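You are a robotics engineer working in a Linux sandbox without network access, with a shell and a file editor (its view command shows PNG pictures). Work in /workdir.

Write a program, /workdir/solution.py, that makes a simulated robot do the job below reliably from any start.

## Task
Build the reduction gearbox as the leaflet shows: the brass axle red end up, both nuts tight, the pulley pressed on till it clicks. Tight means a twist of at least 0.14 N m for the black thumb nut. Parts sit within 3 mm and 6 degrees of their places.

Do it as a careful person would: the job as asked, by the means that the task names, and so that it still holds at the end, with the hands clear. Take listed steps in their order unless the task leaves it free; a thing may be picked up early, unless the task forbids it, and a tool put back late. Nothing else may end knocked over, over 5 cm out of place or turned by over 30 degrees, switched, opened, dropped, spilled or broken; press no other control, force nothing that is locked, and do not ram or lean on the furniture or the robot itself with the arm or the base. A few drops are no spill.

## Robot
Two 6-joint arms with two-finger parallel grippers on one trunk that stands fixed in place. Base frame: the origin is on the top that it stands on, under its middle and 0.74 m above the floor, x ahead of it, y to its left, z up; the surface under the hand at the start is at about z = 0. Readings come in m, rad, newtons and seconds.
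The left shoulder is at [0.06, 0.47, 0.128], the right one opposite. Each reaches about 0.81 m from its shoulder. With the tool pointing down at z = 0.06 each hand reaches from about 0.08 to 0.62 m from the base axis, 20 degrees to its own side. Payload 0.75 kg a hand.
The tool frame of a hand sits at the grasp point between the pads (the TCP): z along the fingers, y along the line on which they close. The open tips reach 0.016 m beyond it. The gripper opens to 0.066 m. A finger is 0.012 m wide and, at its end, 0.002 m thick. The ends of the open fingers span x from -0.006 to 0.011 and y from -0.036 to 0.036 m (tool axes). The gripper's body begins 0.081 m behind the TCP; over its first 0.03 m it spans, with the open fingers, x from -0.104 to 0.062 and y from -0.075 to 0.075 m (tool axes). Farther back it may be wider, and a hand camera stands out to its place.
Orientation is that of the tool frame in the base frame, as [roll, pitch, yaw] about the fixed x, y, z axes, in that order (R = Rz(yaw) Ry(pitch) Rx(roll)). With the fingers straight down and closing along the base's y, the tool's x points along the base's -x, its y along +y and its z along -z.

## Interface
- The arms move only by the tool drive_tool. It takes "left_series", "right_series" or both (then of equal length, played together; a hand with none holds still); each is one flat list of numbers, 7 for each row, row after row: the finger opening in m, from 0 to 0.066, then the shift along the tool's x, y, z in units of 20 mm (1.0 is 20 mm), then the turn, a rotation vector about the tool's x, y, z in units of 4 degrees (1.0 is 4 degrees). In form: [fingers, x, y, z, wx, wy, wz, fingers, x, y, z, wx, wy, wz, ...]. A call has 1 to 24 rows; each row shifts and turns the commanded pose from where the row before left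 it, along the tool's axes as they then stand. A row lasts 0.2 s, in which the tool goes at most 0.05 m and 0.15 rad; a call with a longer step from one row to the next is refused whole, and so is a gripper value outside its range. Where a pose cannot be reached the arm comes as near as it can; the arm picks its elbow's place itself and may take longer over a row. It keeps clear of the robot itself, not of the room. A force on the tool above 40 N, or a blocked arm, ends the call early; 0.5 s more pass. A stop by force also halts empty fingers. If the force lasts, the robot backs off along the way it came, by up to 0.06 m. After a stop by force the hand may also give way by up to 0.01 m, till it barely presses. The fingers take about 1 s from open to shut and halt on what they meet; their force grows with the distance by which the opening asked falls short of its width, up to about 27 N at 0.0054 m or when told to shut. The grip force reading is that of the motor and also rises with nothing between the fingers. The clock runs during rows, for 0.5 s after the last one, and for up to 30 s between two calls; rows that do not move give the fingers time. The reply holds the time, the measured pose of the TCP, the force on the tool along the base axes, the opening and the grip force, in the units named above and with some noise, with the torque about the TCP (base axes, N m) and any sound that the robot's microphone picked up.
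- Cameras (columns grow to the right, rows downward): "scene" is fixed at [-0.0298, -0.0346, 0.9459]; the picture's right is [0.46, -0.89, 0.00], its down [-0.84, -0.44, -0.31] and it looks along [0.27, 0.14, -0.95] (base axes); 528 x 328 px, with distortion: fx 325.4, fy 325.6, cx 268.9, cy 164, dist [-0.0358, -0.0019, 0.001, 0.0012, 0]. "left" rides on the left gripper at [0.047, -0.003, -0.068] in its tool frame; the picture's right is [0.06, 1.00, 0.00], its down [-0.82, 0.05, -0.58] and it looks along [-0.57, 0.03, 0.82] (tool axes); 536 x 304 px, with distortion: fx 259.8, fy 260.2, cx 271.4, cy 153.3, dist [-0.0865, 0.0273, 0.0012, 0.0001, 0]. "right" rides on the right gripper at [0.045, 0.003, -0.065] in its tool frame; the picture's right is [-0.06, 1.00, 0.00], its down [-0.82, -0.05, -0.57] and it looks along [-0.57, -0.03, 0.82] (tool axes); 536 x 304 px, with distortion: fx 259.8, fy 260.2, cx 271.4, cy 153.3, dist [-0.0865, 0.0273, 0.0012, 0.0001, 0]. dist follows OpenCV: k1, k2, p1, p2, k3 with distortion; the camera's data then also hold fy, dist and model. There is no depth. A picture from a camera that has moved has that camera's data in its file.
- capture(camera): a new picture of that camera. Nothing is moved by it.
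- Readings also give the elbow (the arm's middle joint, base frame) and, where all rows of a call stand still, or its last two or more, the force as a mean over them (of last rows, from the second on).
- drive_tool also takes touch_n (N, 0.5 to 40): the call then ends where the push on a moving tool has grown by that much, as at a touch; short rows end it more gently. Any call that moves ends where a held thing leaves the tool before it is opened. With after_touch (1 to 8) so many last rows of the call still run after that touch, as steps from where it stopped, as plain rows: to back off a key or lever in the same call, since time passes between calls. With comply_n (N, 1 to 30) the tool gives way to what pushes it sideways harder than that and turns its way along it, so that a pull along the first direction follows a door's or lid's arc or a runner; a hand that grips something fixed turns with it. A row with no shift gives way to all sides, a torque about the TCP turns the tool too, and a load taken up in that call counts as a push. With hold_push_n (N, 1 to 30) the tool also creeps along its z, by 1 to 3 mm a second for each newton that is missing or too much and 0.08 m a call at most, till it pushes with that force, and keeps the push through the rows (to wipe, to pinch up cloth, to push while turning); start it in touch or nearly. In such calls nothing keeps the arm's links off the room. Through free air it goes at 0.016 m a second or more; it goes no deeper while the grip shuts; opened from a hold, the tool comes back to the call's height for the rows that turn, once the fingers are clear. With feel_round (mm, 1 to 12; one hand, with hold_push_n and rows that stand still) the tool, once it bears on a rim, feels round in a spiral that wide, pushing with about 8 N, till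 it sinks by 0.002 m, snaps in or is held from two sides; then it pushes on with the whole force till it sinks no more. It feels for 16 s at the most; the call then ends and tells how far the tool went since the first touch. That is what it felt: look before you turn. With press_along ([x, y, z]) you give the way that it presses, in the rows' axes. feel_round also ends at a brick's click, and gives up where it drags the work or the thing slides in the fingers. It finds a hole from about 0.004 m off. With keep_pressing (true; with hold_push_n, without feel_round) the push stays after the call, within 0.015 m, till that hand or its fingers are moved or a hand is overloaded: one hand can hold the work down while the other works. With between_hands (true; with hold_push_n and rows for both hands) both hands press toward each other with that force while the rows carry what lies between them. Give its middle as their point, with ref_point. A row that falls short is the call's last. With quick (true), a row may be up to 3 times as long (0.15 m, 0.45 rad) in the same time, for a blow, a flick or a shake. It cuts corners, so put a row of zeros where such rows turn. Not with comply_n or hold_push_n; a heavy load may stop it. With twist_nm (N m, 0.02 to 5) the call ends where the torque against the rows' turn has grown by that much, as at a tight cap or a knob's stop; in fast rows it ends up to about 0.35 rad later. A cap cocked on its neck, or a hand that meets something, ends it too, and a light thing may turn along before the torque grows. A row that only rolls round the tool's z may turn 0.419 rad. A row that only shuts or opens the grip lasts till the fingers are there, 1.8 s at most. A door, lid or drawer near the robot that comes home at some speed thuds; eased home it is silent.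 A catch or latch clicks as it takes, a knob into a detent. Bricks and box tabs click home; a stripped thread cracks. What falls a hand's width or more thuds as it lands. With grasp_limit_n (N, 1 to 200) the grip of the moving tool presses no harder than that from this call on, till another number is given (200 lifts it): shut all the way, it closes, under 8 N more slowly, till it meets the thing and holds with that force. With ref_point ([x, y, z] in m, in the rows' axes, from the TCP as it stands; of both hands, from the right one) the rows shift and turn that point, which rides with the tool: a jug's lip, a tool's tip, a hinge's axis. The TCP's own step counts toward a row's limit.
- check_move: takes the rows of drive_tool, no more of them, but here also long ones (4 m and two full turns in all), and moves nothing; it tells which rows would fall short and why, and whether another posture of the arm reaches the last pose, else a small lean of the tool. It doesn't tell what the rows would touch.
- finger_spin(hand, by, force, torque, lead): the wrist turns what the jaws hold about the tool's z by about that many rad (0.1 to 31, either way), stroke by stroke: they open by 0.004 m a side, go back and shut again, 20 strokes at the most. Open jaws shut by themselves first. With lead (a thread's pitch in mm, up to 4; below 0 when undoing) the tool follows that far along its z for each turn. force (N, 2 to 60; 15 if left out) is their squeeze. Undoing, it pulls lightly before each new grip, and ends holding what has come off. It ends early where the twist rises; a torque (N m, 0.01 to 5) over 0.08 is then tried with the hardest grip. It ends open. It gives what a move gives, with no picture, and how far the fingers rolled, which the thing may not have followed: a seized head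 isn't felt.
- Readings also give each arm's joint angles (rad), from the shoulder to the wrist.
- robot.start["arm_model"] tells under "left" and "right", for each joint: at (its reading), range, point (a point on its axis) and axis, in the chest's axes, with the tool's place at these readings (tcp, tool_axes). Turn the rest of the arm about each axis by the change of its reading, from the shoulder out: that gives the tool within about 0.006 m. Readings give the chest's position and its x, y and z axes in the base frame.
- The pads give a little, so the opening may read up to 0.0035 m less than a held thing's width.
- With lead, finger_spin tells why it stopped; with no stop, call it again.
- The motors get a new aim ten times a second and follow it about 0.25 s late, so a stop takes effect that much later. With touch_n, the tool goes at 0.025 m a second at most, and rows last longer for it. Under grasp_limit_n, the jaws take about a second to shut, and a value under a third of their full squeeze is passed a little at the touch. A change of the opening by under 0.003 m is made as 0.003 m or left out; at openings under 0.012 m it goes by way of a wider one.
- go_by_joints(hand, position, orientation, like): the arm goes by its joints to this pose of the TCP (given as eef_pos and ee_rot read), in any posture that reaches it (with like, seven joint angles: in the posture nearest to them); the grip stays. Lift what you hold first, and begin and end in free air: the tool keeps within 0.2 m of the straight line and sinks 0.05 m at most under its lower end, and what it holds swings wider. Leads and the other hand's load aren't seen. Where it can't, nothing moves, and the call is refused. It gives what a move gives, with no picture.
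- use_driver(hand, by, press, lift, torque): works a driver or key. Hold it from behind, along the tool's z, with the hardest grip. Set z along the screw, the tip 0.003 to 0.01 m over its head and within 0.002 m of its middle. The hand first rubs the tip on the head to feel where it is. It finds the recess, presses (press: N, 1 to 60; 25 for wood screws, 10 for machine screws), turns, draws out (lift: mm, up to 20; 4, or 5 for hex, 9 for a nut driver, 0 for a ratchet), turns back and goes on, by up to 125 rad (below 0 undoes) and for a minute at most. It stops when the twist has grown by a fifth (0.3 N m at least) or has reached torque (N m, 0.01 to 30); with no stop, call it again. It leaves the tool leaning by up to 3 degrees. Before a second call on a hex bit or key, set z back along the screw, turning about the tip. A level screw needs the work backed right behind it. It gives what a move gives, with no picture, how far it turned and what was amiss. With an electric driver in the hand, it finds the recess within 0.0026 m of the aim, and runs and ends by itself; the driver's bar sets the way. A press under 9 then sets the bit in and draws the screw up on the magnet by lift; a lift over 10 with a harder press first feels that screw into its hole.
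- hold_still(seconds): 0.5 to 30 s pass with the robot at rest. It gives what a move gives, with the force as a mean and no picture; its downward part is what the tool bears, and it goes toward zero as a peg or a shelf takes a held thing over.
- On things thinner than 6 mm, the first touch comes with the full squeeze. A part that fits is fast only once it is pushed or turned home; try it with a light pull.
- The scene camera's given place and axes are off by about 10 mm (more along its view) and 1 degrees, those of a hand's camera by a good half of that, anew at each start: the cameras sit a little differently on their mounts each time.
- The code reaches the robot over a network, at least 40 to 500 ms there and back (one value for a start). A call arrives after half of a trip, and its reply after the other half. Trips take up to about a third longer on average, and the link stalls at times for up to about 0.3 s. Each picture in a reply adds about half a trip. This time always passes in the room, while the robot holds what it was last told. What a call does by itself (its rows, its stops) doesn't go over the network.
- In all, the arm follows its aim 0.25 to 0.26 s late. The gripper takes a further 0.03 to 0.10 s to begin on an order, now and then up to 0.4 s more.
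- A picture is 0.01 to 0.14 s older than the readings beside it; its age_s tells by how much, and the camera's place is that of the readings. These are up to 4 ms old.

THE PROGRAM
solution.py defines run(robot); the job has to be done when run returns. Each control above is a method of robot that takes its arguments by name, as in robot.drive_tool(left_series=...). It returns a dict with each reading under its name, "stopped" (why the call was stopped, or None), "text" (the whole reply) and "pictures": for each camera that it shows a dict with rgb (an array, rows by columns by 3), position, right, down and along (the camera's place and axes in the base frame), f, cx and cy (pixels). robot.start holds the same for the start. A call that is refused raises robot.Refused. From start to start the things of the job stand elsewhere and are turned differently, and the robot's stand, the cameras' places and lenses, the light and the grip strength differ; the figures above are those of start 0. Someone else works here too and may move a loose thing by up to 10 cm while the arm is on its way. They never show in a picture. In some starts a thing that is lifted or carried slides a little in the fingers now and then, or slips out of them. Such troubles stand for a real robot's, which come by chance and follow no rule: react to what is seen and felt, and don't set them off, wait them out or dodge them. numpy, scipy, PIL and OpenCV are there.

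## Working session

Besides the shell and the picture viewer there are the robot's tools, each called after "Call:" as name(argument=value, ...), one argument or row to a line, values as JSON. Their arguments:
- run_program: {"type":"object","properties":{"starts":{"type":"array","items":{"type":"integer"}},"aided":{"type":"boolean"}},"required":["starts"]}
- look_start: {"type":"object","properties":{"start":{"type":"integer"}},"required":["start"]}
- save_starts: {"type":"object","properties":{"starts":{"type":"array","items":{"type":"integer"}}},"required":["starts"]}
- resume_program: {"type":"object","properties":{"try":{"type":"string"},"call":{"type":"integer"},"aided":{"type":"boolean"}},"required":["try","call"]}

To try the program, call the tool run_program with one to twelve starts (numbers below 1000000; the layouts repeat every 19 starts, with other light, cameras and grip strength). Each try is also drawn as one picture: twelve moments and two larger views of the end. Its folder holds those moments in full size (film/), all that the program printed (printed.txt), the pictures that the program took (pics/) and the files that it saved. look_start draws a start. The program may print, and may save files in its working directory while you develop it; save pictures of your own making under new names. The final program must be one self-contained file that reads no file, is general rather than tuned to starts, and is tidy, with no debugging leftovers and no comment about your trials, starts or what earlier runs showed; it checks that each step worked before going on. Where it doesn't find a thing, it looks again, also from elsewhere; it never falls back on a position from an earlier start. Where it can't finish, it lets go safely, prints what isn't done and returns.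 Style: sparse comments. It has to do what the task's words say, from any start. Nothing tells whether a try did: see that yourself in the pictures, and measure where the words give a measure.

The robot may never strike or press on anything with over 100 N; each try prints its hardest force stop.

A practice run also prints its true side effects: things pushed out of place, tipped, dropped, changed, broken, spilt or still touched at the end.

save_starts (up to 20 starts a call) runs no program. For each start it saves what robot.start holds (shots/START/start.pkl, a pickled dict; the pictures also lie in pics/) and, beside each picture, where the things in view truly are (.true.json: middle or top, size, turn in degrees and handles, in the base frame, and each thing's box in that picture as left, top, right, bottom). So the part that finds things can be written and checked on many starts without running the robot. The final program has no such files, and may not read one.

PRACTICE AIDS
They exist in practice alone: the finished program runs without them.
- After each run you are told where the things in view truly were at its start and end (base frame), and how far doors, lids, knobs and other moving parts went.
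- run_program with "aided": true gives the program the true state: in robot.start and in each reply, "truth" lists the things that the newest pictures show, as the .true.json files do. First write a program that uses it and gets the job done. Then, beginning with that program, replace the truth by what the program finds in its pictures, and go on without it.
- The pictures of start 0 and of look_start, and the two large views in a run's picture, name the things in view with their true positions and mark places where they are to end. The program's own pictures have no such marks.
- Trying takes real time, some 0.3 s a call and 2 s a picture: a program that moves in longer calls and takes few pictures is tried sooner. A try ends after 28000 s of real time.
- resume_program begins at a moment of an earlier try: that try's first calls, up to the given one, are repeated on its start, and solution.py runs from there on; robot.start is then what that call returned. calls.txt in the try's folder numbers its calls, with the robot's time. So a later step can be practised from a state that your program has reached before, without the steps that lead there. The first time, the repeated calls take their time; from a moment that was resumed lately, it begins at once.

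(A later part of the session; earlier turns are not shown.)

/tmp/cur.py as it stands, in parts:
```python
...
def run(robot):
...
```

Call:
run_program(
  starts=[91,92,93,94,95,96,97,98,99,100,101,102],
  aided=false,
)

```text
start 91: the program ran to its end; ended at 1257 s after 856 calls; force stops 0; side effects: none; picture: runs/063_start91/film.png
truly, at the start (base frame, m): gearbox bed middle [0.317, -0.083, 0.041], turned 98.0 degrees; pinion motor middle [0.248, 0.072, 0.018], turned -109.0 degrees; short collar middle [0.485, 0.017, 0.005], turned -39.0 degrees; long collar middle [0.25, 0.146, 0.009], turned 53.0 degrees; white nylon gear middle [0.295, -0.249, 0.008], turned 62.0 degrees; yellow nylon gear middle [0.07, 0.11, 0.008], turned 157.0 degrees; green nylon gear middle [0.418, 0.277, 0.007], turned 66.0 degrees; bridge plate middle [0.415, 0.0, 0.015], turned -90.0 degrees; black thumb nut middle [0.186, 0.112, 0.006], turned 38.0 degrees; black thumb nut middle [0.462, 0.07, 0.006], turned -79.0 degrees; output pulley middle [0.084, -0.093, 0.007], turned 158.0 degrees; leaflet middle [0.623, 0.036, 0.133], turned -89.0 degrees; tall spacer middle [0.345, -0.335, 0.014], turned -90.0 degrees; brass thumb nut middle [0.41, -0.334, 0.008], turned -90.0 degrees; long battery cell middle [0.273, -0.365, 0.012], turned -90.0 degrees; long battery cell middle [0.227, -0.365, 0.012], turned -90.0 degrees
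truly, at the end (base frame, m): gearbox bed middle [0.316, -0.083, 0.041], turned 98.0 degrees; pinion motor middle [0.324, -0.137, 0.024], turned -75.0 degrees; short steel axle middle [0.32, -0.108, 0.049], turned -69.0 degrees; long output axle middle [0.31, -0.041, 0.055], turned -98.0 degrees; white nylon gear middle [0.319, -0.108, 0.042], turned 133.0 degrees; yellow nylon gear middle [0.315, -0.075, 0.051], turned 137.0 degrees; green nylon gear middle [0.31, -0.041, 0.059], turned 29.0 degrees; bridge plate middle [0.316, -0.084, 0.07], turned 98.0 degrees; black thumb nut middle [0.328, -0.166, 0.079], turned -77.0 degrees; black thumb nut middle [0.305, 0.0, 0.079], turned 49.0 degrees; output pulley middle [0.31, -0.041, 0.084], turned 92.0 degrees; yellow drive motor middle [0.245, -0.465, 0.011], turned -90.0 degrees; drive wheel middle [0.365, -0.46, 0.03], turned 90.0 degrees; long battery cell middle [0.273, -0.365, 0.012], turned -90.0 degrees; tall spacer middle [0.345, -0.385, 0.014], turned -90.0 degrees; long battery cell middle [0.227, -0.365, 0.012], turned -90.0 degrees
thumb nut: the left hand does not get to its place
The gearbox is built.

start 92: the program ran to its end; ended at 1501 s after 929 calls; force stops 0; side effects: none; picture: runs/063_start92/film.png
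truly, at the start (base frame, m): gearbox bed middle [0.271, 0.149, 0.041], turned -84.0 degrees; pinion motor middle [0.11, -0.055, 0.018], turned 171.0 degrees; short steel axle middle [0.18, 0.273, 0.031], turned -90.0 degrees; short steel axle middle [0.18, 0.235, 0.031], turned -90.0 degrees; long output axle middle [0.18, 0.197, 0.037], turned -90.0 degrees; short collar middle [0.178, -0.072, 0.005], turned -58.0 degrees; long collar middle [0.222, -0.107, 0.009], turned 164.0 degrees; white nylon gear middle [0.162, -0.177, 0.008], turned 55.0 degrees; yellow nylon gear middle [0.363, 0.152, 0.008], turned 1.0 degrees; green nylon gear middle [0.154, 0.113, 0.007], turned -148.0 degrees; bridge plate middle [0.363, -0.05, 0.015], turned -92.0 degrees; black thumb nut middle [0.272, -0.019, 0.006], turned 76.0 degrees; black thumb nut middle [0.343, -0.202, 0.006], turned -26.0 degrees; output pulley middle [0.263, -0.236, 0.007], turned 115.0 degrees; leaflet middle [0.551, -0.032, 0.133], turned -88.0 degrees; brass thumb nut middle [0.36, -0.384, 0.008], turned -90.0 degrees
truly, at the end (base frame, m): gearbox bed middle [0.271, 0.149, 0.041], turned -84.0 degrees; pinion motor middle [0.265, 0.203, 0.024], turned 146.0 degrees; short steel axle middle [0.268, 0.173, 0.049], turned 120.0 degrees; long output axle middle [0.275, 0.107, 0.055], turned -78.0 degrees; white nylon gear middle [0.268, 0.173, 0.042], turned 40.0 degrees; yellow nylon gear middle [0.272, 0.141, 0.051], turned -10.0 degrees; green nylon gear middle [0.275, 0.106, 0.059], turned -141.0 degrees; bridge plate middle [0.271, 0.148, 0.07], turned -84.0 degrees; black thumb nut middle [0.262, 0.232, 0.079], turned 133.0 degrees; black thumb nut middle [0.28, 0.065, 0.079], turned 65.0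 degrees; output pulley middle [0.275, 0.107, 0.084], turned -179.0 degrees; drive wheel middle [0.315, -0.51, 0.03], turned 90.0 degrees; tall spacer middle [0.295, -0.435, 0.014], turned -90.0 degrees; long battery cell middle [0.223, -0.415, 0.012], turned -90.0 degrees; tall spacer middle [0.295, -0.385, 0.014], turned -90.0 degrees; brass thumb nut middle [0.36, -0.44, 0.008], turned -90.0 degrees
short collar: the short collar is not where it was
The gearbox is built.

start 93: the program ran to its end; ended at 1305 s after 779 calls; force stops 0; side effects: none; picture: runs/063_start93/film.png
truly, at the start (base frame, m): gearbox bed middle [0.216, 0.038, 0.041], turned 167.0 degrees; pinion motor middle [0.274, 0.166, 0.018], turned -23.0 degrees; short steel axle middle [0.23, 0.323, 0.031], turned -90.0 degrees; short steel axle middle [0.23, 0.285, 0.031], turned -90.0 degrees; long output axle middle [0.23, 0.247, 0.037], turned -90.0 degrees; short collar middle [0.461, 0.009, 0.005], turned 17.0 degrees; long collar middle [0.477, -0.047, 0.009], turned -75.0 degrees; white nylon gear middle [0.349, -0.066, 0.008], turned -117.0 degrees; yellow nylon gear middle [0.436, 0.23, 0.008], turned -95.0 degrees; green nylon gear middle [0.321, 0.256, 0.007], turned -170.0 degrees; bridge plate middle [0.415, 0.0, 0.015], turned -90.0 degrees; black thumb nut middle [0.469, -0.187, 0.006], turned 148.0 degrees; black thumb nut middle [0.337, -0.286, 0.006], turned -67.0 degrees; output pulley middle [0.232, -0.141, 0.007], turned -108.0 degrees; leaflet middle [0.621, 0.014, 0.133], turned -91.0 degrees; tall spacer middle [0.345, -0.335, 0.014], turned -90.0 degrees
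truly, at the end (base frame, m): gearbox bed middle [0.217, 0.04, 0.041], turned 167.0 degrees; pinion motor middle [0.271, 0.027, 0.024], turned -40.0 degrees; short steel axle middle [0.242, 0.034, 0.049], turned -67.0 degrees; short steel axle middle [0.21, 0.042, 0.049], turned -87.0 degrees; long output axle middle [0.176, 0.049, 0.055], turned -106.0 degrees; white nylon gear middle [0.242, 0.035, 0.042], turned -42.0 degrees; yellow nylon gear middle [0.21, 0.042, 0.051], turned -97.0 degrees; green nylon gear middle [0.176, 0.05, 0.059], turned -178.0 degrees; bridge plate middle [0.217, 0.041, 0.07], turned 167.0 degrees; black thumb nut middle [0.135, 0.059, 0.079], turned -73.0 degrees; black thumb nut middle [0.299, 0.021, 0.079], turned 116.0 degrees; output pulley middle [0.176, 0.049, 0.084], turned -43.0 degrees; yellow drive motor middle [0.245, -0.465, 0.011], turned -90.0 degrees; drive wheel middle [0.365, -0.46, 0.03], turned 90.0 degrees; long battery cell middle [0.273, -0.365, 0.012], turned -90.0 degrees; long battery cell middle [0.227, -0.365, 0.012], turned -90.0 degrees
The gearbox is built.

start 94: the program ran to its end; ended at 1327 s after 772 calls; force stops 0; side effects: none; picture: runs/063_start94/film.png
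truly, at the start (base frame, m): gearbox bed middle [0.31, 0.0, 0.041], turned -98.0 degrees; pinion motor middle [0.086, 0.256, 0.018], turned -7.0 degrees; long output axle middle [0.23, 0.247, 0.037], turned -90.0 degrees; white nylon gear middle [0.362, -0.174, 0.008], turned 31.0 degrees; yellow nylon gear middle [0.427, 0.18, 0.008], turned -69.0 degrees; green nylon gear middle [0.329, 0.292, 0.007], turned 51.0 degrees; bridge plate middle [0.415, 0.0, 0.015], turned -90.0 degrees; black thumb nut middle [0.128, -0.076, 0.006], turned -55.0 degrees; black thumb nut middle [0.201, -0.074, 0.006], turned 140.0 degrees; output pulley middle [0.279, -0.143, 0.007], turned -132.0 degrees; leaflet middle [0.611, 0.071, 0.133], turned -94.0 degrees; tall spacer middle [0.345, -0.335, 0.014], turned -90.0 degrees; brass thumb nut middle [0.41, -0.334, 0.008], turned -90.0 degrees; long battery cell middle [0.273, -0.365, 0.012], turned -90.0 degrees; long battery cell middle [0.227, -0.365, 0.012], turned -90.0 degrees; brass thumb nut middle [0.41, -0.39, 0.008], turned -90.0 degrees
truly, at the end (base frame, m): gearbox bed middle [0.31, 0.0, 0.041], turned -98.0 degrees; pinion motor middle [0.318, 0.054, 0.024], turned 146.0 degrees; short steel axle middle [0.314, 0.025, 0.049], turned -117.0 degrees; long output axle middle [0.304, -0.042, 0.055], turned -112.0 degrees; white nylon gear middle [0.314, 0.025, 0.042], turned 36.0 degrees; yellow nylon gear middle [0.31, -0.007, 0.051], turned -106.0 degrees; green nylon gear middle [0.305, -0.042, 0.059], turned 18.0 degrees; bridge plate middle [0.31, -0.001, 0.07], turned -98.0 degrees; black thumb nut middle [0.322, 0.083, 0.079], turned 135.0 degrees; black thumb nut middle [0.299, -0.083, 0.079], turned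 -82.0 degrees; output pulley middle [0.304, -0.042, 0.084], turned -126.0 degrees; drive wheel middle [0.365, -0.46, 0.03], turned 90.0 degrees; yellow drive motor middle [0.245, -0.465, 0.011], turned -90.0 degrees; long battery cell middle [0.273, -0.365, 0.012], turned -90.0 degrees; tall spacer middle [0.345, -0.385, 0.014], turned -90.0 degrees; robot chassis middle [0.31, -0.61, 0.042], turned -90.0 degrees
The gearbox is built.

start 95: the program ran to its end; ended at 1345 s after 811 calls; force stops 0; side effects: none; picture: runs/063_start95/film.png
truly, at the start (base frame, m): gearbox bed middle [0.193, -0.076, 0.041], turned -177.0 degrees; pinion motor middle [0.263, 0.371, 0.018], turned -79.0 degrees; short steel axle middle [0.23, 0.323, 0.031], turned -90.0 degrees; short steel axle middle [0.23, 0.285, 0.031], turned -90.0 degrees; long output axle middle [0.23, 0.247, 0.037], turned -90.0 degrees; short collar middle [0.479, 0.175, 0.005], turned -52.0 degrees; long collar middle [0.213, 0.073, 0.009], turned -79.0 degrees; white nylon gear middle [0.307, -0.212, 0.008], turned 140.0 degrees; yellow nylon gear middle [0.489, -0.007, 0.008], turned 86.0 degrees; green nylon gear middle [0.268, 0.138, 0.007], turned 87.0 degrees; bridge plate middle [0.415, 0.0, 0.015], turned -90.0 degrees; black thumb nut middle [0.488, -0.068, 0.006], turned 140.0 degrees; black thumb nut middle [0.263, 0.063, 0.006], turned -143.0 degrees; output pulley middle [0.235, -0.2, 0.007], turned 14.0 degrees; leaflet middle [0.634, 0.03, 0.133], turned -90.0 degrees; tall spacer middle [0.345, -0.335, 0.014], turned -90.0 degrees
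truly, at the end (base frame, m): gearbox bed middle [0.193, -0.077, 0.041], turned -177.0 degrees; white nylon gear middle [0.218, -0.075, 0.042], turned 115.0 degrees; yellow nylon gear middle [0.186, -0.077, 0.051], turned -125.0 degrees; green nylon gear middle [0.151, -0.079, 0.059], turned 56.0 degrees; bridge plate middle [0.194, -0.076, 0.07], turned -177.0 degrees; black thumb nut middle [0.109, -0.081, 0.079], turned -17.0 degrees; black thumb nut middle [0.277, -0.072, 0.079], turned -66.0 degrees; output pulley middle [0.151, -0.079, 0.084], turned -14.0 degrees; yellow drive motor middle [0.245, -0.465, 0.011], turned -90.0 degrees; drive wheel middle [0.365, -0.46, 0.03], turned 90.0 degrees; long battery cell middle [0.273, -0.365, 0.012], turned -90.0 degrees; tall spacer middle [0.345, -0.385, 0.014], turned -90.0 degrees; robot chassis middle [0.31, -0.61, 0.042], turned -90.0 degrees; long battery cell middle [0.227, -0.365, 0.012], turned -90.0 degrees; tall spacer middle [0.345, -0.335, 0.014], turned -90.0 degrees; brass thumb nut middle [0.41, -0.39, 0.008], turned -90.0 degrees
The gearbox is built.

start 96: the program ran to its end; ended at 1570 s after 810 calls; force stops 0; side effects: none; picture: runs/063_start96/film.png
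truly, at the start (base frame, m): gearbox bed middle [0.311, -0.011, 0.041], turned -91.0 degrees; pinion motor middle [0.131, 0.037, 0.018], turned 87.0 degrees; short collar middle [0.417, 0.178, 0.005], turned 9.0 degrees; white nylon gear middle [0.189, 0.097, 0.008], turned 74.0 degrees; yellow nylon gear middle [0.389, 0.237, 0.008], turned 102.0 degrees; green nylon gear middle [0.14, 0.285, 0.007], turned 29.0 degrees; bridge plate middle [0.415, 0.05, 0.015], turned -90.0 degrees; black thumb nut middle [0.323, 0.2, 0.006], turned 33.0 degrees; black thumb nut middle [0.246, -0.047, 0.006], turned 142.0 degrees; output pulley middle [0.247, 0.21, 0.007], turned -18.0 degrees; leaflet middle [0.61, 0.07, 0.133], turned -92.0 degrees; tall spacer middle [0.345, -0.285, 0.014], turned -90.0 degrees; brass thumb nut middle [0.41, -0.284, 0.008], turned -90.0 degrees; long battery cell middle [0.273, -0.315, 0.012], turned -90.0 degrees; tall spacer middle [0.345, -0.335, 0.014], turned -90.0 degrees; long battery cell middle [0.227, -0.315, 0.012], turned -90.0 degrees
truly, at the end (base frame, m): gearbox bed middle [0.312, -0.011, 0.041], turned -90.0 degrees; pinion motor middle [0.312, 0.044, 0.024], turned -179.0 degrees; short steel axle middle [0.312, -0.018, 0.049], turned -23.0 degrees; short steel axle middle [0.312, 0.014, 0.049], turned -83.0 degrees; white nylon gear middle [0.312, 0.014, 0.042], turned 70.0 degrees; yellow nylon gear middle [0.312, -0.018, 0.051], turned 83.0 degrees; green nylon gear middle [0.312, -0.053, 0.059], turned 110.0 degrees; bridge plate middle [0.312, -0.011, 0.07], turned -90.0 degrees; black thumb nut middle [0.312, 0.073, 0.079], turned 174.0 degrees; black thumb nut middle [0.311, -0.095, 0.079], turned -31.0 degrees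; output pulley middle [0.312, -0.053, 0.084], turned -40.0 degrees; robot chassis middle [0.31, -0.56, 0.042], turned -90.0 degrees; yellow drive motor middle [0.245, -0.415, 0.011], turned -90.0 degrees; drive wheel middle [0.365, -0.41, 0.03], turned 90.0 degrees; tall spacer middle [0.345, -0.335, 0.014], turned -90.0 degrees; long battery cell middle [0.273, -0.315, 0.012], turned -90.0 degrees
long collar: the part slipped out of the fingers
The gearbox is built.

start 97: the program ran to its end; ended at 1276 s after 794 calls; force stops 0; side effects: none; picture: runs/063_start97/film.png
truly, at the start (base frame, m): gearbox bed middle [0.281, -0.011, 0.041], turned -83.0 degrees; pinion motor middle [0.177, 0.426, 0.018], turned 47.0 degrees; short steel axle middle [0.23, 0.323, 0.031], turned -90.0 degrees; short steel axle middle [0.23, 0.285, 0.031], turned -90.0 degrees; long output axle middle [0.23, 0.247, 0.037], turned -90.0 degrees; short collar middle [0.215, 0.16, 0.005], turned 38.0 degrees; long collar middle [0.32, 0.154, 0.009], turned 175.0 degrees; white nylon gear middle [0.293, -0.17, 0.008], turned 16.0 degrees; yellow nylon gear middle [0.166, 0.239, 0.008], turned 173.0 degrees; green nylon gear middle [0.159, 0.154, 0.007], turned 78.0 degrees; bridge plate middle [0.415, 0.0, 0.015], turned -90.0 degrees; black thumb nut middle [0.071, -0.141, 0.006], turned 34.0 degrees; black thumb nut middle [0.285, -0.229, 0.006], turned 77.0 degrees; output pulley middle [0.191, -0.163, 0.007], turned 0.0 degrees; drive wheel middle [0.365, -0.46, 0.03], turned 90.0 degrees; brass thumb nut middle [0.41, -0.39, 0.008], turned -90.0 degrees
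truly, at the end (base frame, m): gearbox bed middle [0.281, -0.011, 0.041], turned -83.0 degrees; pinion motor middle [0.275, 0.043, 0.024], turned -58.0 degrees; short steel axle middle [0.278, 0.014, 0.049], turned -109.0 degrees; short steel axle middle [0.282, -0.018, 0.049], turned -121.0 degrees; long output axle middle [0.287, -0.053, 0.055], turned -64.0 degrees; white nylon gear middle [0.278, 0.014, 0.042], turned -88.0 degrees; yellow nylon gear middle [0.282, -0.018, 0.051], turned 178.0 degrees; green nylon gear middle [0.287, -0.053, 0.059], turned 81.0 degrees; bridge plate middle [0.281, -0.01, 0.07], turned -83.0 degrees; black thumb nut middle [0.292, -0.094, 0.079], turned -178.0 degrees; black thumb nut middle [0.271, 0.072, 0.079], turned -100.0 degrees; output pulley middle [0.287, -0.053, 0.084], turned 19.0 degrees; yellow drive motor middle [0.245, -0.465, 0.011], turned -90.0 degrees; drive wheel middle [0.365, -0.46, 0.03], turned 90.0 degrees; long battery cell middle [0.273, -0.365, 0.012], turned -90.0 degrees; tall spacer middle [0.345, -0.385, 0.014], turned -90.0 degrees
The gearbox is built.

start 98: the program ran to its end; ended at 2244 s after 1502 calls; force stops 0; side effects: none; picture: runs/063_start98/film.png
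truly, at the start (base frame, m): gearbox bed middle [0.175, 0.011, 0.041], turned 17.0 degrees; pinion motor middle [0.266, 0.392, 0.018], turned -151.0 degrees; short steel axle middle [0.23, 0.323, 0.031], turned -90.0 degrees; long output axle middle [0.23, 0.247, 0.037], turned -90.0 degrees; long collar middle [0.21, -0.094, 0.009], turned -135.0 degrees; white nylon gear middle [0.285, -0.165, 0.008], turned -148.0 degrees; yellow nylon gear middle [0.459, 0.149, 0.008], turned 34.0 degrees; green nylon gear middle [0.318, 0.211, 0.007], turned 100.0 degrees; bridge plate middle [0.415, 0.0, 0.015], turned -90.0 degrees; black thumb nut middle [0.313, -0.034, 0.006], turned 169.0 degrees; black thumb nut middle [0.246, 0.146, 0.006], turned -97.0 degrees; output pulley middle [0.354, -0.226, 0.007], turned -134.0 degrees; drive wheel middle [0.365, -0.46, 0.03], turned 90.0 degrees; brass thumb nut middle [0.41, -0.39, 0.008], turned -90.0 degrees; tall spacer middle [0.345, -0.385, 0.014], turned -90.0 degrees; robot chassis middle [0.31, -0.61, 0.042], turned -90.0 degrees
truly, at the end (base frame, m): gearbox bed middle [0.174, 0.012, 0.041], turned 17.0 degrees; pinion motor middle [0.122, -0.005, 0.024], turned -38.0 degrees; short steel axle middle [0.15, 0.005, 0.049], turned -119.0 degrees; short steel axle middle [0.181, 0.014, 0.049], turned -168.0 degrees; white nylon gear middle [0.15, 0.005, 0.042], turned -148.0 degrees; yellow nylon gear middle [0.181, 0.014, 0.051], turned -31.0 degrees; green nylon gear middle [0.214, 0.024, 0.059], turned 123.0 degrees; bridge plate middle [0.174, 0.012, 0.07], turned 17.0 degrees; black thumb nut middle [0.255, 0.036, 0.079], turned -19.0 degrees; black thumb nut middle [0.094, -0.013, 0.079], turned -102.0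 degrees; output pulley middle [0.214, 0.024, 0.084], turned -159.0 degrees; yellow drive motor middle [0.245, -0.465, 0.011], turned -90.0 degrees; drive wheel middle [0.365, -0.46, 0.03], turned 90.0 degrees; long battery cell middle [0.273, -0.365, 0.012], turned -90.0 degrees; tall spacer middle [0.345, -0.385, 0.014], turned -90.0 degrees; long battery cell middle [0.227, -0.365, 0.012], turned -90.0 degrees
motor: the motor is not where it was
motor: the part slipped out of the fingers
motor: the part slipped out of the fingers
brass axle: the part slipped out of the fingers
The gearbox is built.

start 99: the program ran to its end; ended at 1446 s after 782 calls; force stops 0; side effects: none; picture: runs/063_start99/film.png
truly, at the start (base frame, m): gearbox bed middle [0.275, -0.046, 0.041], turned -96.0 degrees; pinion motor middle [0.101, 0.159, 0.018], turned 140.0 degrees; white nylon gear middle [0.138, 0.053, 0.008], turned 68.0 degrees; yellow nylon gear middle [0.292, 0.112, 0.008], turned 75.0 degrees; green nylon gear middle [0.407, 0.093, 0.007], turned -84.0 degrees; bridge plate middle [0.365, -0.05, 0.015], turned -90.0 degrees; black thumb nut middle [0.231, -0.34, 0.006], turned 106.0 degrees; black thumb nut middle [0.084, -0.28, 0.006], turned 177.0 degrees; output pulley middle [0.335, -0.193, 0.007], turned 59.0 degrees; leaflet middle [0.584, -0.02, 0.133], turned -90.0 degrees; tall spacer middle [0.295, -0.385, 0.014], turned -90.0 degrees; brass thumb nut middle [0.36, -0.384, 0.008], turned -90.0 degrees; long battery cell middle [0.223, -0.415, 0.012], turned -90.0 degrees; brass thumb nut middle [0.36, -0.44, 0.008], turned -90.0 degrees; long battery cell middle [0.177, -0.415, 0.012], turned -90.0 degrees; drive wheel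 middle [0.315, -0.51, 0.03], turned 90.0 degrees
truly, at the end (base frame, m): gearbox bed middle [0.274, -0.046, 0.041], turned -95.0 degrees; pinion motor middle [0.279, 0.008, 0.024], turned -101.0 degrees; short steel axle middle [0.274, -0.054, 0.049], turned 27.0 degrees; short steel axle middle [0.277, -0.021, 0.049], turned 126.0 degrees; long output axle middle [0.27, -0.088, 0.055], turned -55.0 degrees; white nylon gear middle [0.277, -0.021, 0.042], turned 72.0 degrees; yellow nylon gear middle [0.274, -0.054, 0.051], turned 68.0 degrees; green nylon gear middle [0.27, -0.089, 0.059], turned -110.0 degrees; bridge plate middle [0.274, -0.047, 0.07], turned -95.0 degrees; black thumb nut middle [0.282, 0.037, 0.079], turned -72.0 degrees; black thumb nut middle [0.267, -0.13, 0.079], turned -59.0 degrees; output pulley middle [0.27, -0.088, 0.084], turned 142.0 degrees; drive wheel middle [0.315, -0.51, 0.03], turned 90.0 degrees; tall spacer middle [0.295, -0.435, 0.014], turned -90.0 degrees; long battery cell middle [0.223, -0.415, 0.012], turned -90.0 degrees; tall spacer middle [0.295, -0.385, 0.014], turned -90.0 degrees
motor: the motor is not where it was
The gearbox is built.

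start 100: the program ran to its end; ended at 1223 s after 779 calls; force stops 0; side effects: none; picture: runs/063_start100/film.png
truly, at the start (base frame, m): gearbox bed middle [0.2, 0.07, 0.041], turned -175.0 degrees; pinion motor middle [0.255, -0.092, 0.018], turned -25.0 degrees; short collar middle [0.464, 0.033, 0.005], turned -81.0 degrees; white nylon gear middle [0.33, -0.175, 0.008], turned -179.0 degrees; yellow nylon gear middle [0.136, 0.169, 0.008], turned 30.0 degrees; green nylon gear middle [0.443, 0.345, 0.007], turned -53.0 degrees; bridge plate middle [0.415, 0.0, 0.015], turned -90.0 degrees; black thumb nut middle [0.434, -0.166, 0.006], turned 81.0 degrees; black thumb nut middle [0.353, -0.016, 0.006], turned 18.0 degrees; output pulley middle [0.192, -0.179, 0.007], turned 78.0 degrees; leaflet middle [0.627, 0.019, 0.133], turned -88.0 degrees; tall spacer middle [0.345, -0.335, 0.014], turned -90.0 degrees; brass thumb nut middle [0.41, -0.334, 0.008], turned -90.0 degrees; long battery cell middle [0.273, -0.365, 0.012], turned -90.0 degrees; tall spacer middle [0.345, -0.385, 0.014], turned -90.0 degrees
truly, at the end (base frame, m): gearbox bed middle [0.2, 0.072, 0.041], turned -174.0 degrees; pinion motor middle [0.254, 0.078, 0.024], turned -35.0 degrees; short steel axle middle [0.225, 0.075, 0.049], turned -128.0 degrees; long output axle middle [0.158, 0.068, 0.055], turned -86.0 degrees; white nylon gear middle [0.225, 0.075, 0.042], turned 171.0 degrees; yellow nylon gear middle [0.193, 0.072, 0.051], turned 54.0 degrees; green nylon gear middle [0.158, 0.068, 0.059], turned -36.0 degrees; bridge plate middle [0.2, 0.073, 0.07], turned -174.0 degrees; black thumb nut middle [0.283, 0.081, 0.079], turned -40.0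 degrees; black thumb nut middle [0.116, 0.064, 0.079], turned -162.0 degrees; output pulley middle [0.158, 0.068, 0.084], turned 54.0 degrees; drive wheel middle [0.365, -0.46, 0.03], turned 90.0 degrees; yellow drive motor middle [0.245, -0.465, 0.011], turned -90.0 degrees; long battery cell middle [0.273, -0.365, 0.012], turned -90.0 degrees; tall spacer middle [0.345, -0.385, 0.014], turned -90.0 degrees; robot chassis middle [0.31, -0.61, 0.042], turned -90.0 degrees
The gearbox is built.

start 101: the program ran to its end; ended at 1285 s after 822 calls; force stops 0; side effects: none; picture: runs/063_start101/film.png
truly, at the start (base frame, m): gearbox bed middle [0.16, 0.133, 0.041], turned 117.0 degrees; pinion motor middle [0.283, -0.013, 0.018], turned -123.0 degrees; short steel axle middle [0.23, 0.373, 0.031], turned -90.0 degrees; short steel axle middle [0.23, 0.335, 0.031], turned -90.0 degrees; long output axle middle [0.23, 0.297, 0.037], turned -90.0 degrees; short collar middle [0.289, 0.27, 0.005], turned -15.0 degrees; long collar middle [0.305, 0.04, 0.009], turned -62.0 degrees; white nylon gear middle [0.331, 0.097, 0.008], turned 73.0 degrees; yellow nylon gear middle [0.401, 0.218, 0.008], turned 174.0 degrees; green nylon gear middle [0.444, 0.393, 0.007], turned -30.0 degrees; bridge plate middle [0.415, 0.05, 0.015], turned -90.0 degrees; black thumb nut middle [0.27, 0.097, 0.006], turned 92.0 degrees; black thumb nut middle [0.23, -0.023, 0.006], turned 108.0 degrees; output pulley middle [0.47, 0.101, 0.007], turned 11.0 degrees; drive wheel middle [0.365, -0.41, 0.03], turned 90.0 degrees; robot chassis middle [0.31, -0.56, 0.042], turned -90.0 degrees
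truly, at the end (base frame, m): gearbox bed middle [0.158, 0.133, 0.041], turned 117.0 degrees; pinion motor middle [0.183, 0.084, 0.024], turned -116.0 degrees; short steel axle middle [0.155, 0.14, 0.049], turned -37.0 degrees; short steel axle middle [0.17, 0.111, 0.049], turned -99.0 degrees; white nylon gear middle [0.169, 0.111, 0.042], turned 52.0 degrees; yellow nylon gear middle [0.154, 0.14, 0.051], turned 122.0 degrees; green nylon gear middle [0.138, 0.17, 0.059], turned -42.0 degrees; bridge plate middle [0.157, 0.133, 0.07], turned 117.0 degrees; black thumb nut middle [0.197, 0.059, 0.079], turned -72.0 degrees; black thumb nut middle [0.12, 0.208, 0.079], turned -18.0 degrees; output pulley middle [0.138, 0.17, 0.084], turned 123.0 degrees; robot chassis middle [0.31, -0.56, 0.042], turned -90.0 degrees; yellow drive motor middle [0.245, -0.415, 0.011], turned -90.0 degrees; drive wheel middle [0.365, -0.41, 0.03], turned 90.0 degrees; tall spacer middle [0.345, -0.335, 0.014], turned -90.0 degrees; long battery cell middle [0.273, -0.315, 0.012], turned -90.0 degrees
The gearbox is built.

start 102: the program ran to its end; ended at 1464 s after 793 calls; force stops 0; side effects: none; picture: runs/063_start102/film.png
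truly, at the start (base frame, m): gearbox bed middle [0.295, 0.03, 0.041], turned -90.0 degrees; pinion motor middle [0.365, 0.08, 0.018], turned 95.0 degrees; short collar middle [0.353, -0.036, 0.005], turned 88.0 degrees; white nylon gear middle [0.2, -0.013, 0.008], turned 177.0 degrees; yellow nylon gear middle [0.289, 0.201, 0.008], turned 159.0 degrees; green nylon gear middle [0.308, 0.302, 0.007], turned -133.0 degrees; bridge plate middle [0.415, 0.0, 0.015], turned -90.0 degrees; black thumb nut middle [0.191, 0.085, 0.006], turned 155.0 degrees; black thumb nut middle [0.285, -0.231, 0.006], turned -159.0 degrees; output pulley middle [0.281, -0.134, 0.007], turned 12.0 degrees; leaflet middle [0.615, 0.025, 0.133], turned -95.0 degrees; tall spacer middle [0.345, -0.335, 0.014], turned -90.0 degrees; brass thumb nut middle [0.41, -0.334, 0.008], turned -90.0 degrees; tall spacer middle [0.345, -0.385, 0.014], turned -90.0 degrees
truly, at the end (base frame, m): gearbox bed middle [0.295, 0.03, 0.041], turned -90.0 degrees; pinion motor middle [0.295, 0.085, 0.024], turned -102.0 degrees; short steel axle middle [0.295, 0.055, 0.049], turned -111.0 degrees; long output axle middle [0.295, -0.013, 0.055], turned -99.0 degrees; white nylon gear middle [0.295, 0.055, 0.042], turned -176.0 degrees; yellow nylon gear middle [0.295, 0.022, 0.051], turned 139.0 degrees; green nylon gear middle [0.295, -0.013, 0.059], turned -170.0 degrees; bridge plate middle [0.295, 0.029, 0.07], turned -91.0 degrees; black thumb nut middle [0.296, 0.114, 0.079], turned 6.0 degrees; black thumb nut middle [0.294, -0.054, 0.079], turned 13.0 degrees; output pulley middle [0.295, -0.013, 0.084], turned 42.0 degrees; yellow drive motor middle [0.245, -0.465, 0.011], turned -90.0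 degrees; drive wheel middle [0.365, -0.46, 0.03], turned 90.0 degrees; long battery cell middle [0.273, -0.365, 0.012], turned -90.0 degrees; tall spacer middle [0.345, -0.385, 0.014], turned -90.0 degrees; long battery cell middle [0.227, -0.365, 0.012], turned -90.0 degrees
The gearbox is built.
```

```bash
cd /workdir && md5sum solution.py && cp solution.py dev/solution_063.py && rm -rf dev/src_063 && cp -r src dev/src_063 && for s in 91 92 93 94 95 96 97 98 99 100 101 102; do echo "== $s: $(ls runs/063_start$s/pics | grep -c png) pics"; cat runs/063_start$s/printed.txt | head -20; done; cat dev/mont.py; ls runs/063_start91; head -5 runs/063_start91/calls.txt | cut -c1-250; tail -12 runs/063_start91/calls.txt | cut -c1-250
```

```text
e312e07d011140e052f73c1845fbd5dc  solution.py
== 91: 195 pics
thumb nut: the left hand does not get to its place
The gearbox is built.
== 92: 208 pics
short collar: the short collar is not where it was
The gearbox is built.
== 93: 192 pics
The gearbox is built.
== 94: 188 pics
The gearbox is built.
== 95: 195 pics
The gearbox is built.
== 96: 199 pics
long collar: the part slipped out of the fingers
The gearbox is built.
== 97: 187 pics
The gearbox is built.
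== 98: 265 pics
motor: the motor is not where it was
motor: the part slipped out of the fingers
motor: the part slipped out of the fingers
brass axle: the part slipped out of the fingers
The gearbox is built.
== 99: 194 pics
motor: the motor is not where it was
The gearbox is built.
== 100: 188 pics
The gearbox is built.
== 101: 191 pics
The gearbox is built.
== 102: 192 pics
The gearbox is built.
import sys,cv2,numpy as np
# mont.py out scale cols rot files...
out,sc,cols,rot=sys.argv[1],float(sys.argv[2]),int(sys.argv[3]),int(sys.argv[4])
ims=[]
for f in sys.argv[5:]:
    im=cv2.imread(f)
    if rot: im=im[::-1,::-1]
    im=cv2.resize(im,None,fx=sc,fy=sc,interpolation=cv2.INTER_CUBIC if sc>1 else cv2.INTER_AREA)
    cv2.putText(im,f.split('/')[-1][:-4],(4,14),0,0.5,(255,0,255),1)
    ims.append(im)
H=max(i.shape[0] for i in ims);W=max(i.shape[1] for i in ims)
ims=[cv2.copyMakeBorder(i,0,H-i.shape[0],0,W-i.shape[1],0) for i in ims]
while len(ims)%cols: ims.append(ims[0]*0)
cv2.imwrite(out,np.vstack([np.hstack(ims[i:i+cols]) for i in range(0,len(ims),cols)]))
calls.txt
film
film.png
pics
printed.txt
solution.py
1 0.8 s go_by_joints
2 3.4 s drive_tool
3 4.1 s go_by_joints
4 8.1 s drive_tool
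5 10.0 s drive_tool
845 1240.1 s drive_tool
846 1240.8 s drive_tool
847 1241.8 s drive_tool
848 1243.8 s drive_tool
849 1244.9 s drive_tool
850 1249.3 s drive_tool
851 1249.4 s capture
852 1250.3 s drive_tool
853 1251.4 s drive_tool
854 1252.2 s go_by_joints
855 1253.0 s drive_tool
856 1256.8 s drive_tool
```

View /workdir/runs/063_start98/film.png

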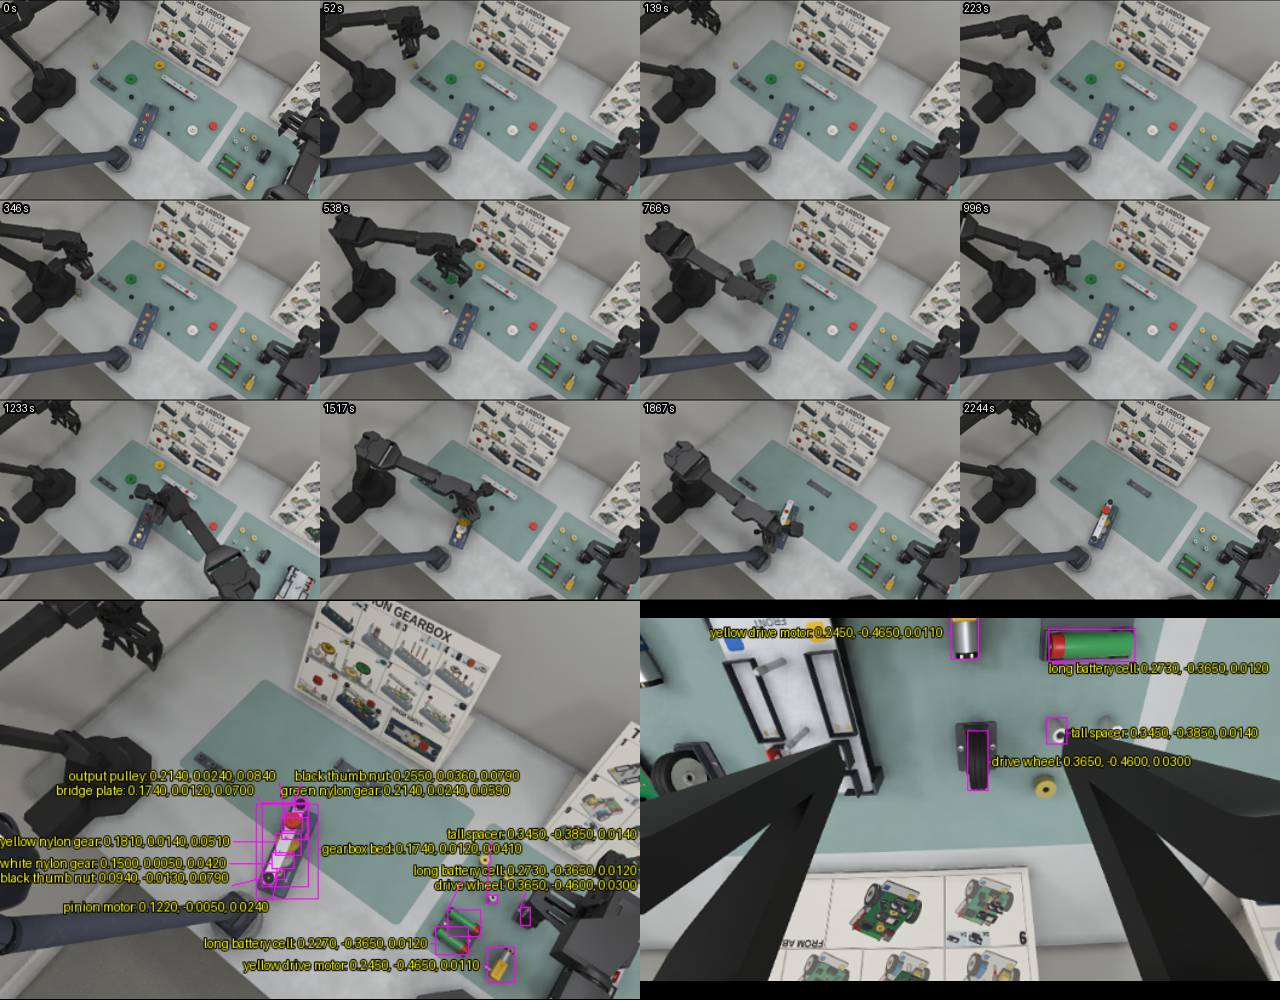

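```bash
cd /workdir && F=""; for s in 91 92 93 94 95 96 97 98 99 100 101 102; do f=$(ls runs/063_start$s/pics | grep png | grep -v scene | sort -n | tail -1); cp runs/063_start$s/pics/$f /tmp/e${s}_$f; F="$F /tmp/e${s}_$f"; done; python dev/mont.py /tmp/ends063.png 0.9 3 0 $F; 
cat > /tmp/pickcollar.py <<'E'
import cv2,numpy as np,glob,os,json,sys
for s in range(91,103):
    fs=sorted([f for f in glob.glob(f'/workdir/runs/063_start{s}/pics/*.png') if 'scene' not in f],key=lambda f:int(os.path.basename(f).split('_')[0]))
    out=[]
    for f in fs:
        im=cv2.imread(f); h=cv2.cvtColor(im,cv2.COLOR_BGR2HSV)
        o=((h[...,0]>7)&(h[...,0]<17)&(h[...,1]>150)&(h[...,2]>130)).sum()
        out.append((os.path.basename(f)[:-4],int(o)))
    print(s,[x for x in out if x[1]>250])
E
python /tmp/pickcollar.py | cut -c1-700
```

```text
91 [('346_left', 443), ('348_left', 500), ('351_left', 577), ('354_left', 351), ('361_left', 599), ('363_left', 579), ('365_left', 574)]
92 []
93 []
94 [('192_left', 286), ('194_left', 322)]
95 [('352_left', 536), ('366_left', 262), ('368_left', 257)]
96 [('385_left', 258)]
97 []
98 [('967_right', 481)]
99 [('369_right', 254), ('372_right', 509), ('374_right', 585), ('376_right', 523), ('379_right', 289), ('457_left', 283)]
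100 [('337_left', 580), ('339_left', 618), ('341_left', 487)]
101 [('213_left', 257), ('216_left', 274), ('356_left', 545)]
102 [('392_left', 259), ('438_left', 287)]
```

View /tmp/ends063.png

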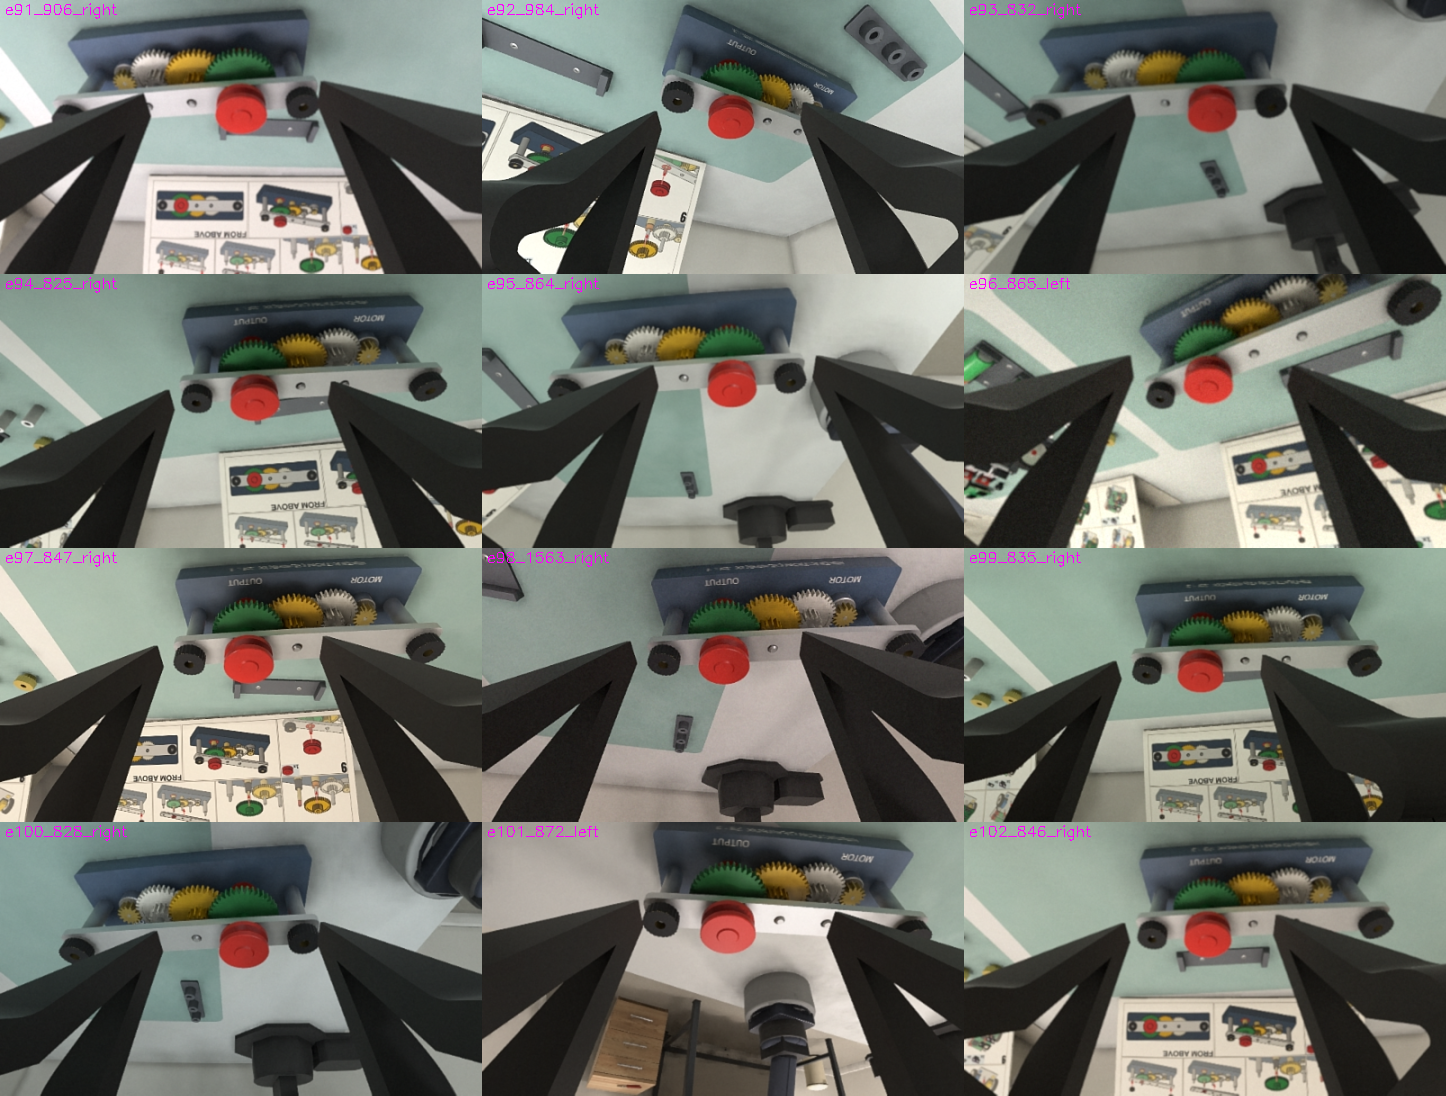

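```bash
cd /workdir && cat > /tmp/pickcollar.py <<'E'
import cv2,numpy as np,glob,os
sel=[]
for s in range(91,103):
    fs=sorted([f for f in glob.glob(f'/workdir/runs/063_start{s}/pics/*.png') if 'scene' not in f],key=lambda f:int(os.path.basename(f).split('_')[0]))
    out=[]
    for f in fs:
        im=cv2.imread(f); h=cv2.cvtColor(im,cv2.COLOR_BGR2HSV)
        o=((h[...,0]>5)&(h[...,0]<17)&(h[...,1]>140)&(h[...,2]>80))
        navy=((h[...,0]>100)&(h[...,0]<122)&(h[...,1]>60)&(h[...,2]>35))
        navy=cv2.morphologyEx(navy.astype(np.uint8),cv2.MORPH_OPEN,np.ones((7,7),np.uint8))
        near=cv2.morphologyEx(navy,cv2.MORPH_CLOSE,np.ones((51,51),np.uint8))>0
        o=cv2.morphologyEx(o.astype(np.uint8),cv2.MORPH_OPEN,np.ones((3,3),np.uint8))>0
        out.append((os.path.basename(f)[:-4],int((o&near).sum())))
    print(s,[x for x in out if x[1]>40])
E
python /tmp/pickcollar.py | cut -c1-600
```

```text
91 [('016_right', 46), ('026_right', 117), ('084_right', 134), ('105_right', 262), ('142_right', 114), ('146_right', 177), ('337_left', 77), ('386_left', 411)]
92 [('087_right', 75), ('089_right', 116), ('099_left', 55), ('101_left', 63), ('173_left', 79), ('238_left', 127), ('248_left', 119), ('313_left', 97), ('352_left', 119), ('355_left', 81), ('392_left', 99), ('439_left', 176), ('507_left', 397), ('571_left', 267)]
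93 [('015_right', 48), ('087_right', 165), ('090_right', 48), ('326_right', 82), ('384_left', 88), ('390_right', 352), ('406_right', 95)]
94 [('017_right', 50), ('027_right', 111), ('343_right', 141), ('347_right', 155), ('350_right', 463), ('352_right', 214), ('358_right', 365), ('389_right', 448), ('431_right', 172)]
95 [('012_right', 62), ('015_right', 50), ('044_left', 47), ('085_right', 131), ('318_right', 103), ('320_right', 132), ('342_right', 191), ('411_right', 145), ('413_right', 84), ('416_right', 134), ('418_right', 232), ('420_right', 355), ('437_right', 115)]
96 [('028_right', 78), ('106_left', 75), ('298_right', 150), ('408_left', 149)]
97 [('027_right', 144), ('174_left', 126), ('239_left', 93), ('393_left', 290)]
98 [('015_right', 56), ('409_left', 49), ('430_left', 115), ('476_left', 104), ('496_left', 94), ('500_left', 95), ('628_left', 53), ('678_left', 180), ('749_left', 45), ('793_left', 235), ('808_left', 127), ('847_left', 104), ('871_left', 153), ('922_right', 123), ('1007_right', 271)]
99 [('013_right', 49), ('379_right', 161), ('407_right', 248)]
100 [('015_right', 44), ('031_right', 52), ('067_left', 42), ('085_right', 163), ('088_right', 141), ('119_right', 124), ('142_right', 177), ('257_left', 82), ('286_left', 138), ('373_left', 264), ('398_right', 158), ('400_right', 236), ('419_right', 202), ('423_left', 52)]
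101 [('086_right', 126)]
102 [('027_right', 99), ('046_left', 46), ('147_left', 185), ('213_left', 165), ('250_left', 163), ('339_left', 228), ('387_right', 74), ('392_left', 505), ('405_left', 569), ('438_left', 222)]
```

```bash
cd /workdir && ls runs/063_start101/pics | grep png | sort -n | awk -F_ '$1>330 && $1<440' | tr '\n' ' '; F=""; for p in 91:386_left 92:507_left 93:390_right 94:389_right 95:420_right 96:408_left 97:393_left 98:1007_right 99:407_right 100:373_left 102:405_left; do s=${p%%:*}; f=${p##*:}.png; cp runs/063_start$s/pics/$f /tmp/c${s}_$f; F="$F /tmp/c${s}_$f"; done; python dev/mont.py /tmp/coll063.png 0.9 3 1 $F
```

```text
348_left.png 353_left.png 356_left.png 358_left.png 361_left.png 364_left.png 370_left.png 372_left.png 374_left.png 396_left.png 399_left.png 402_left.png 404_left.png 406_left.png 409_left.png 415_left.png 417_left.png 420_left.png 422_left.png 424_left.png 
```

View /tmp/coll063.png

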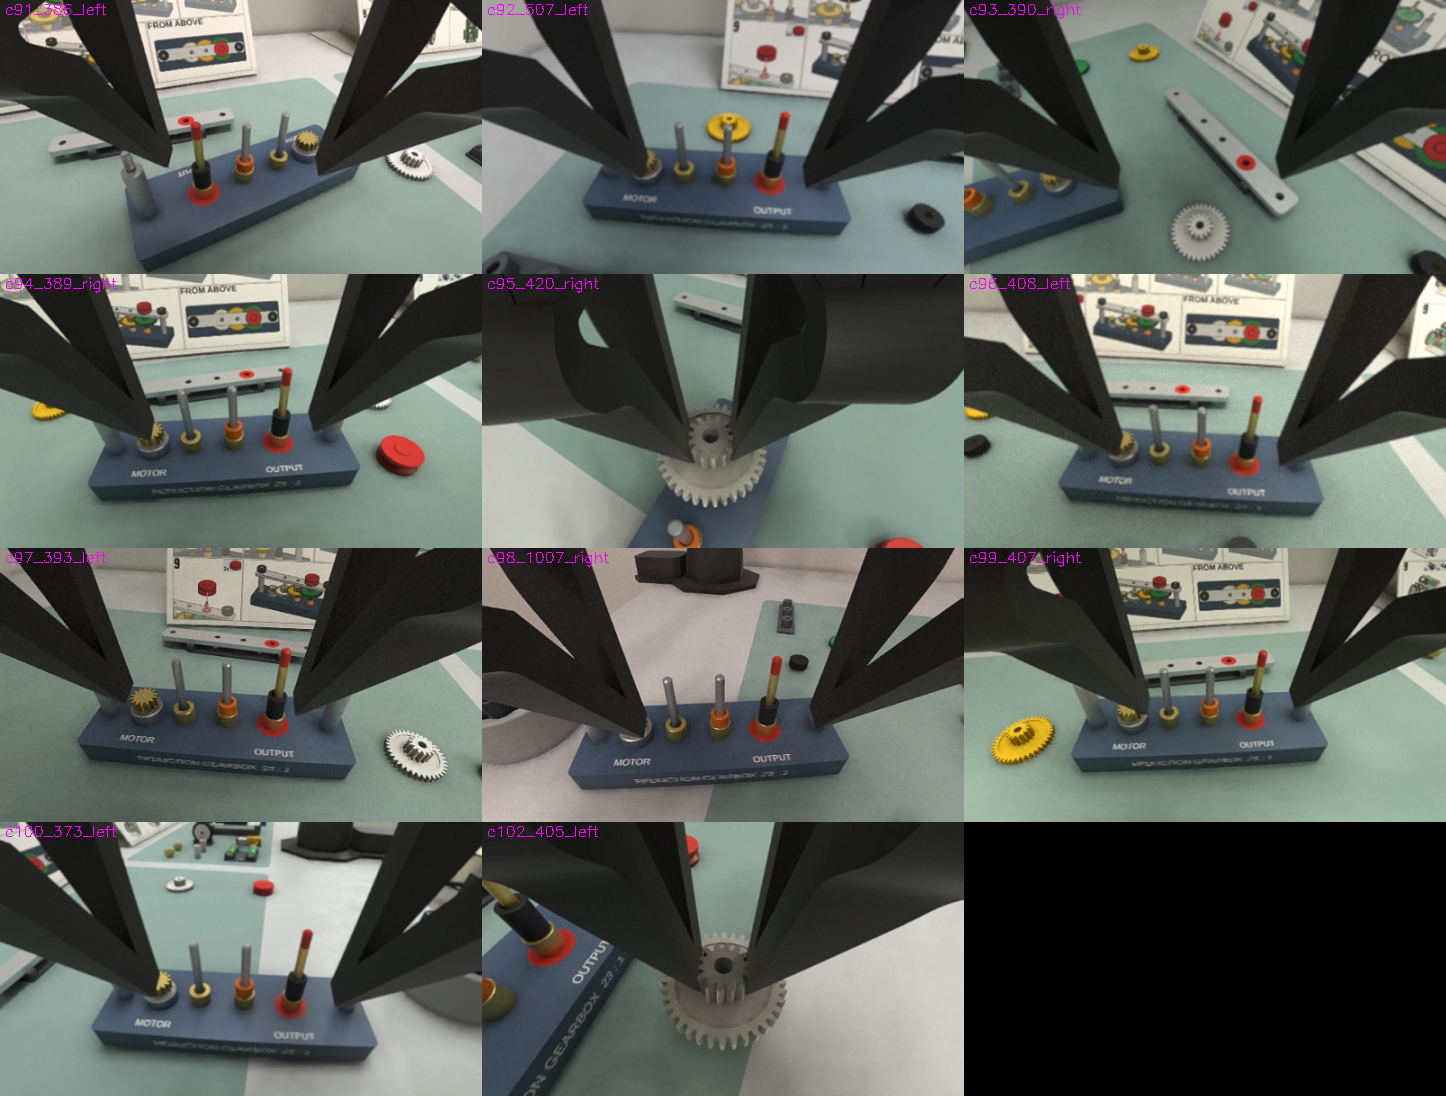

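```bash
cd /workdir && python - <<'E'
import glob,os,subprocess,shutil
F=[]
for s,lo,hi in ((93,365,390),(95,375,400),(101,385,400),(102,370,393)):
    fs=sorted([f for f in glob.glob(f'runs/063_start{s}/pics/*.png') if 'scene' not in f and lo<=int(os.path.basename(f).split('_')[0])<=hi],key=lambda f:int(os.path.basename(f).split('_')[0]))
    print(s,[os.path.basename(f) for f in fs])
    for f in fs[:3]:
        g=f'/tmp/d{s}_'+os.path.basename(f); shutil.copy(f,g); F.append(g)
subprocess.run(['python','dev/mont.py','/tmp/coll063b.png','0.9','3','1']+F)
E
```

```text
93 ['366_left.png', '368_left.png', '384_left.png', '390_right.png']
95 ['391_left.png', '395_right.png', '399_right.png']
101 ['396_left.png', '399_left.png']
102 ['387_right.png', '392_left.png']
```

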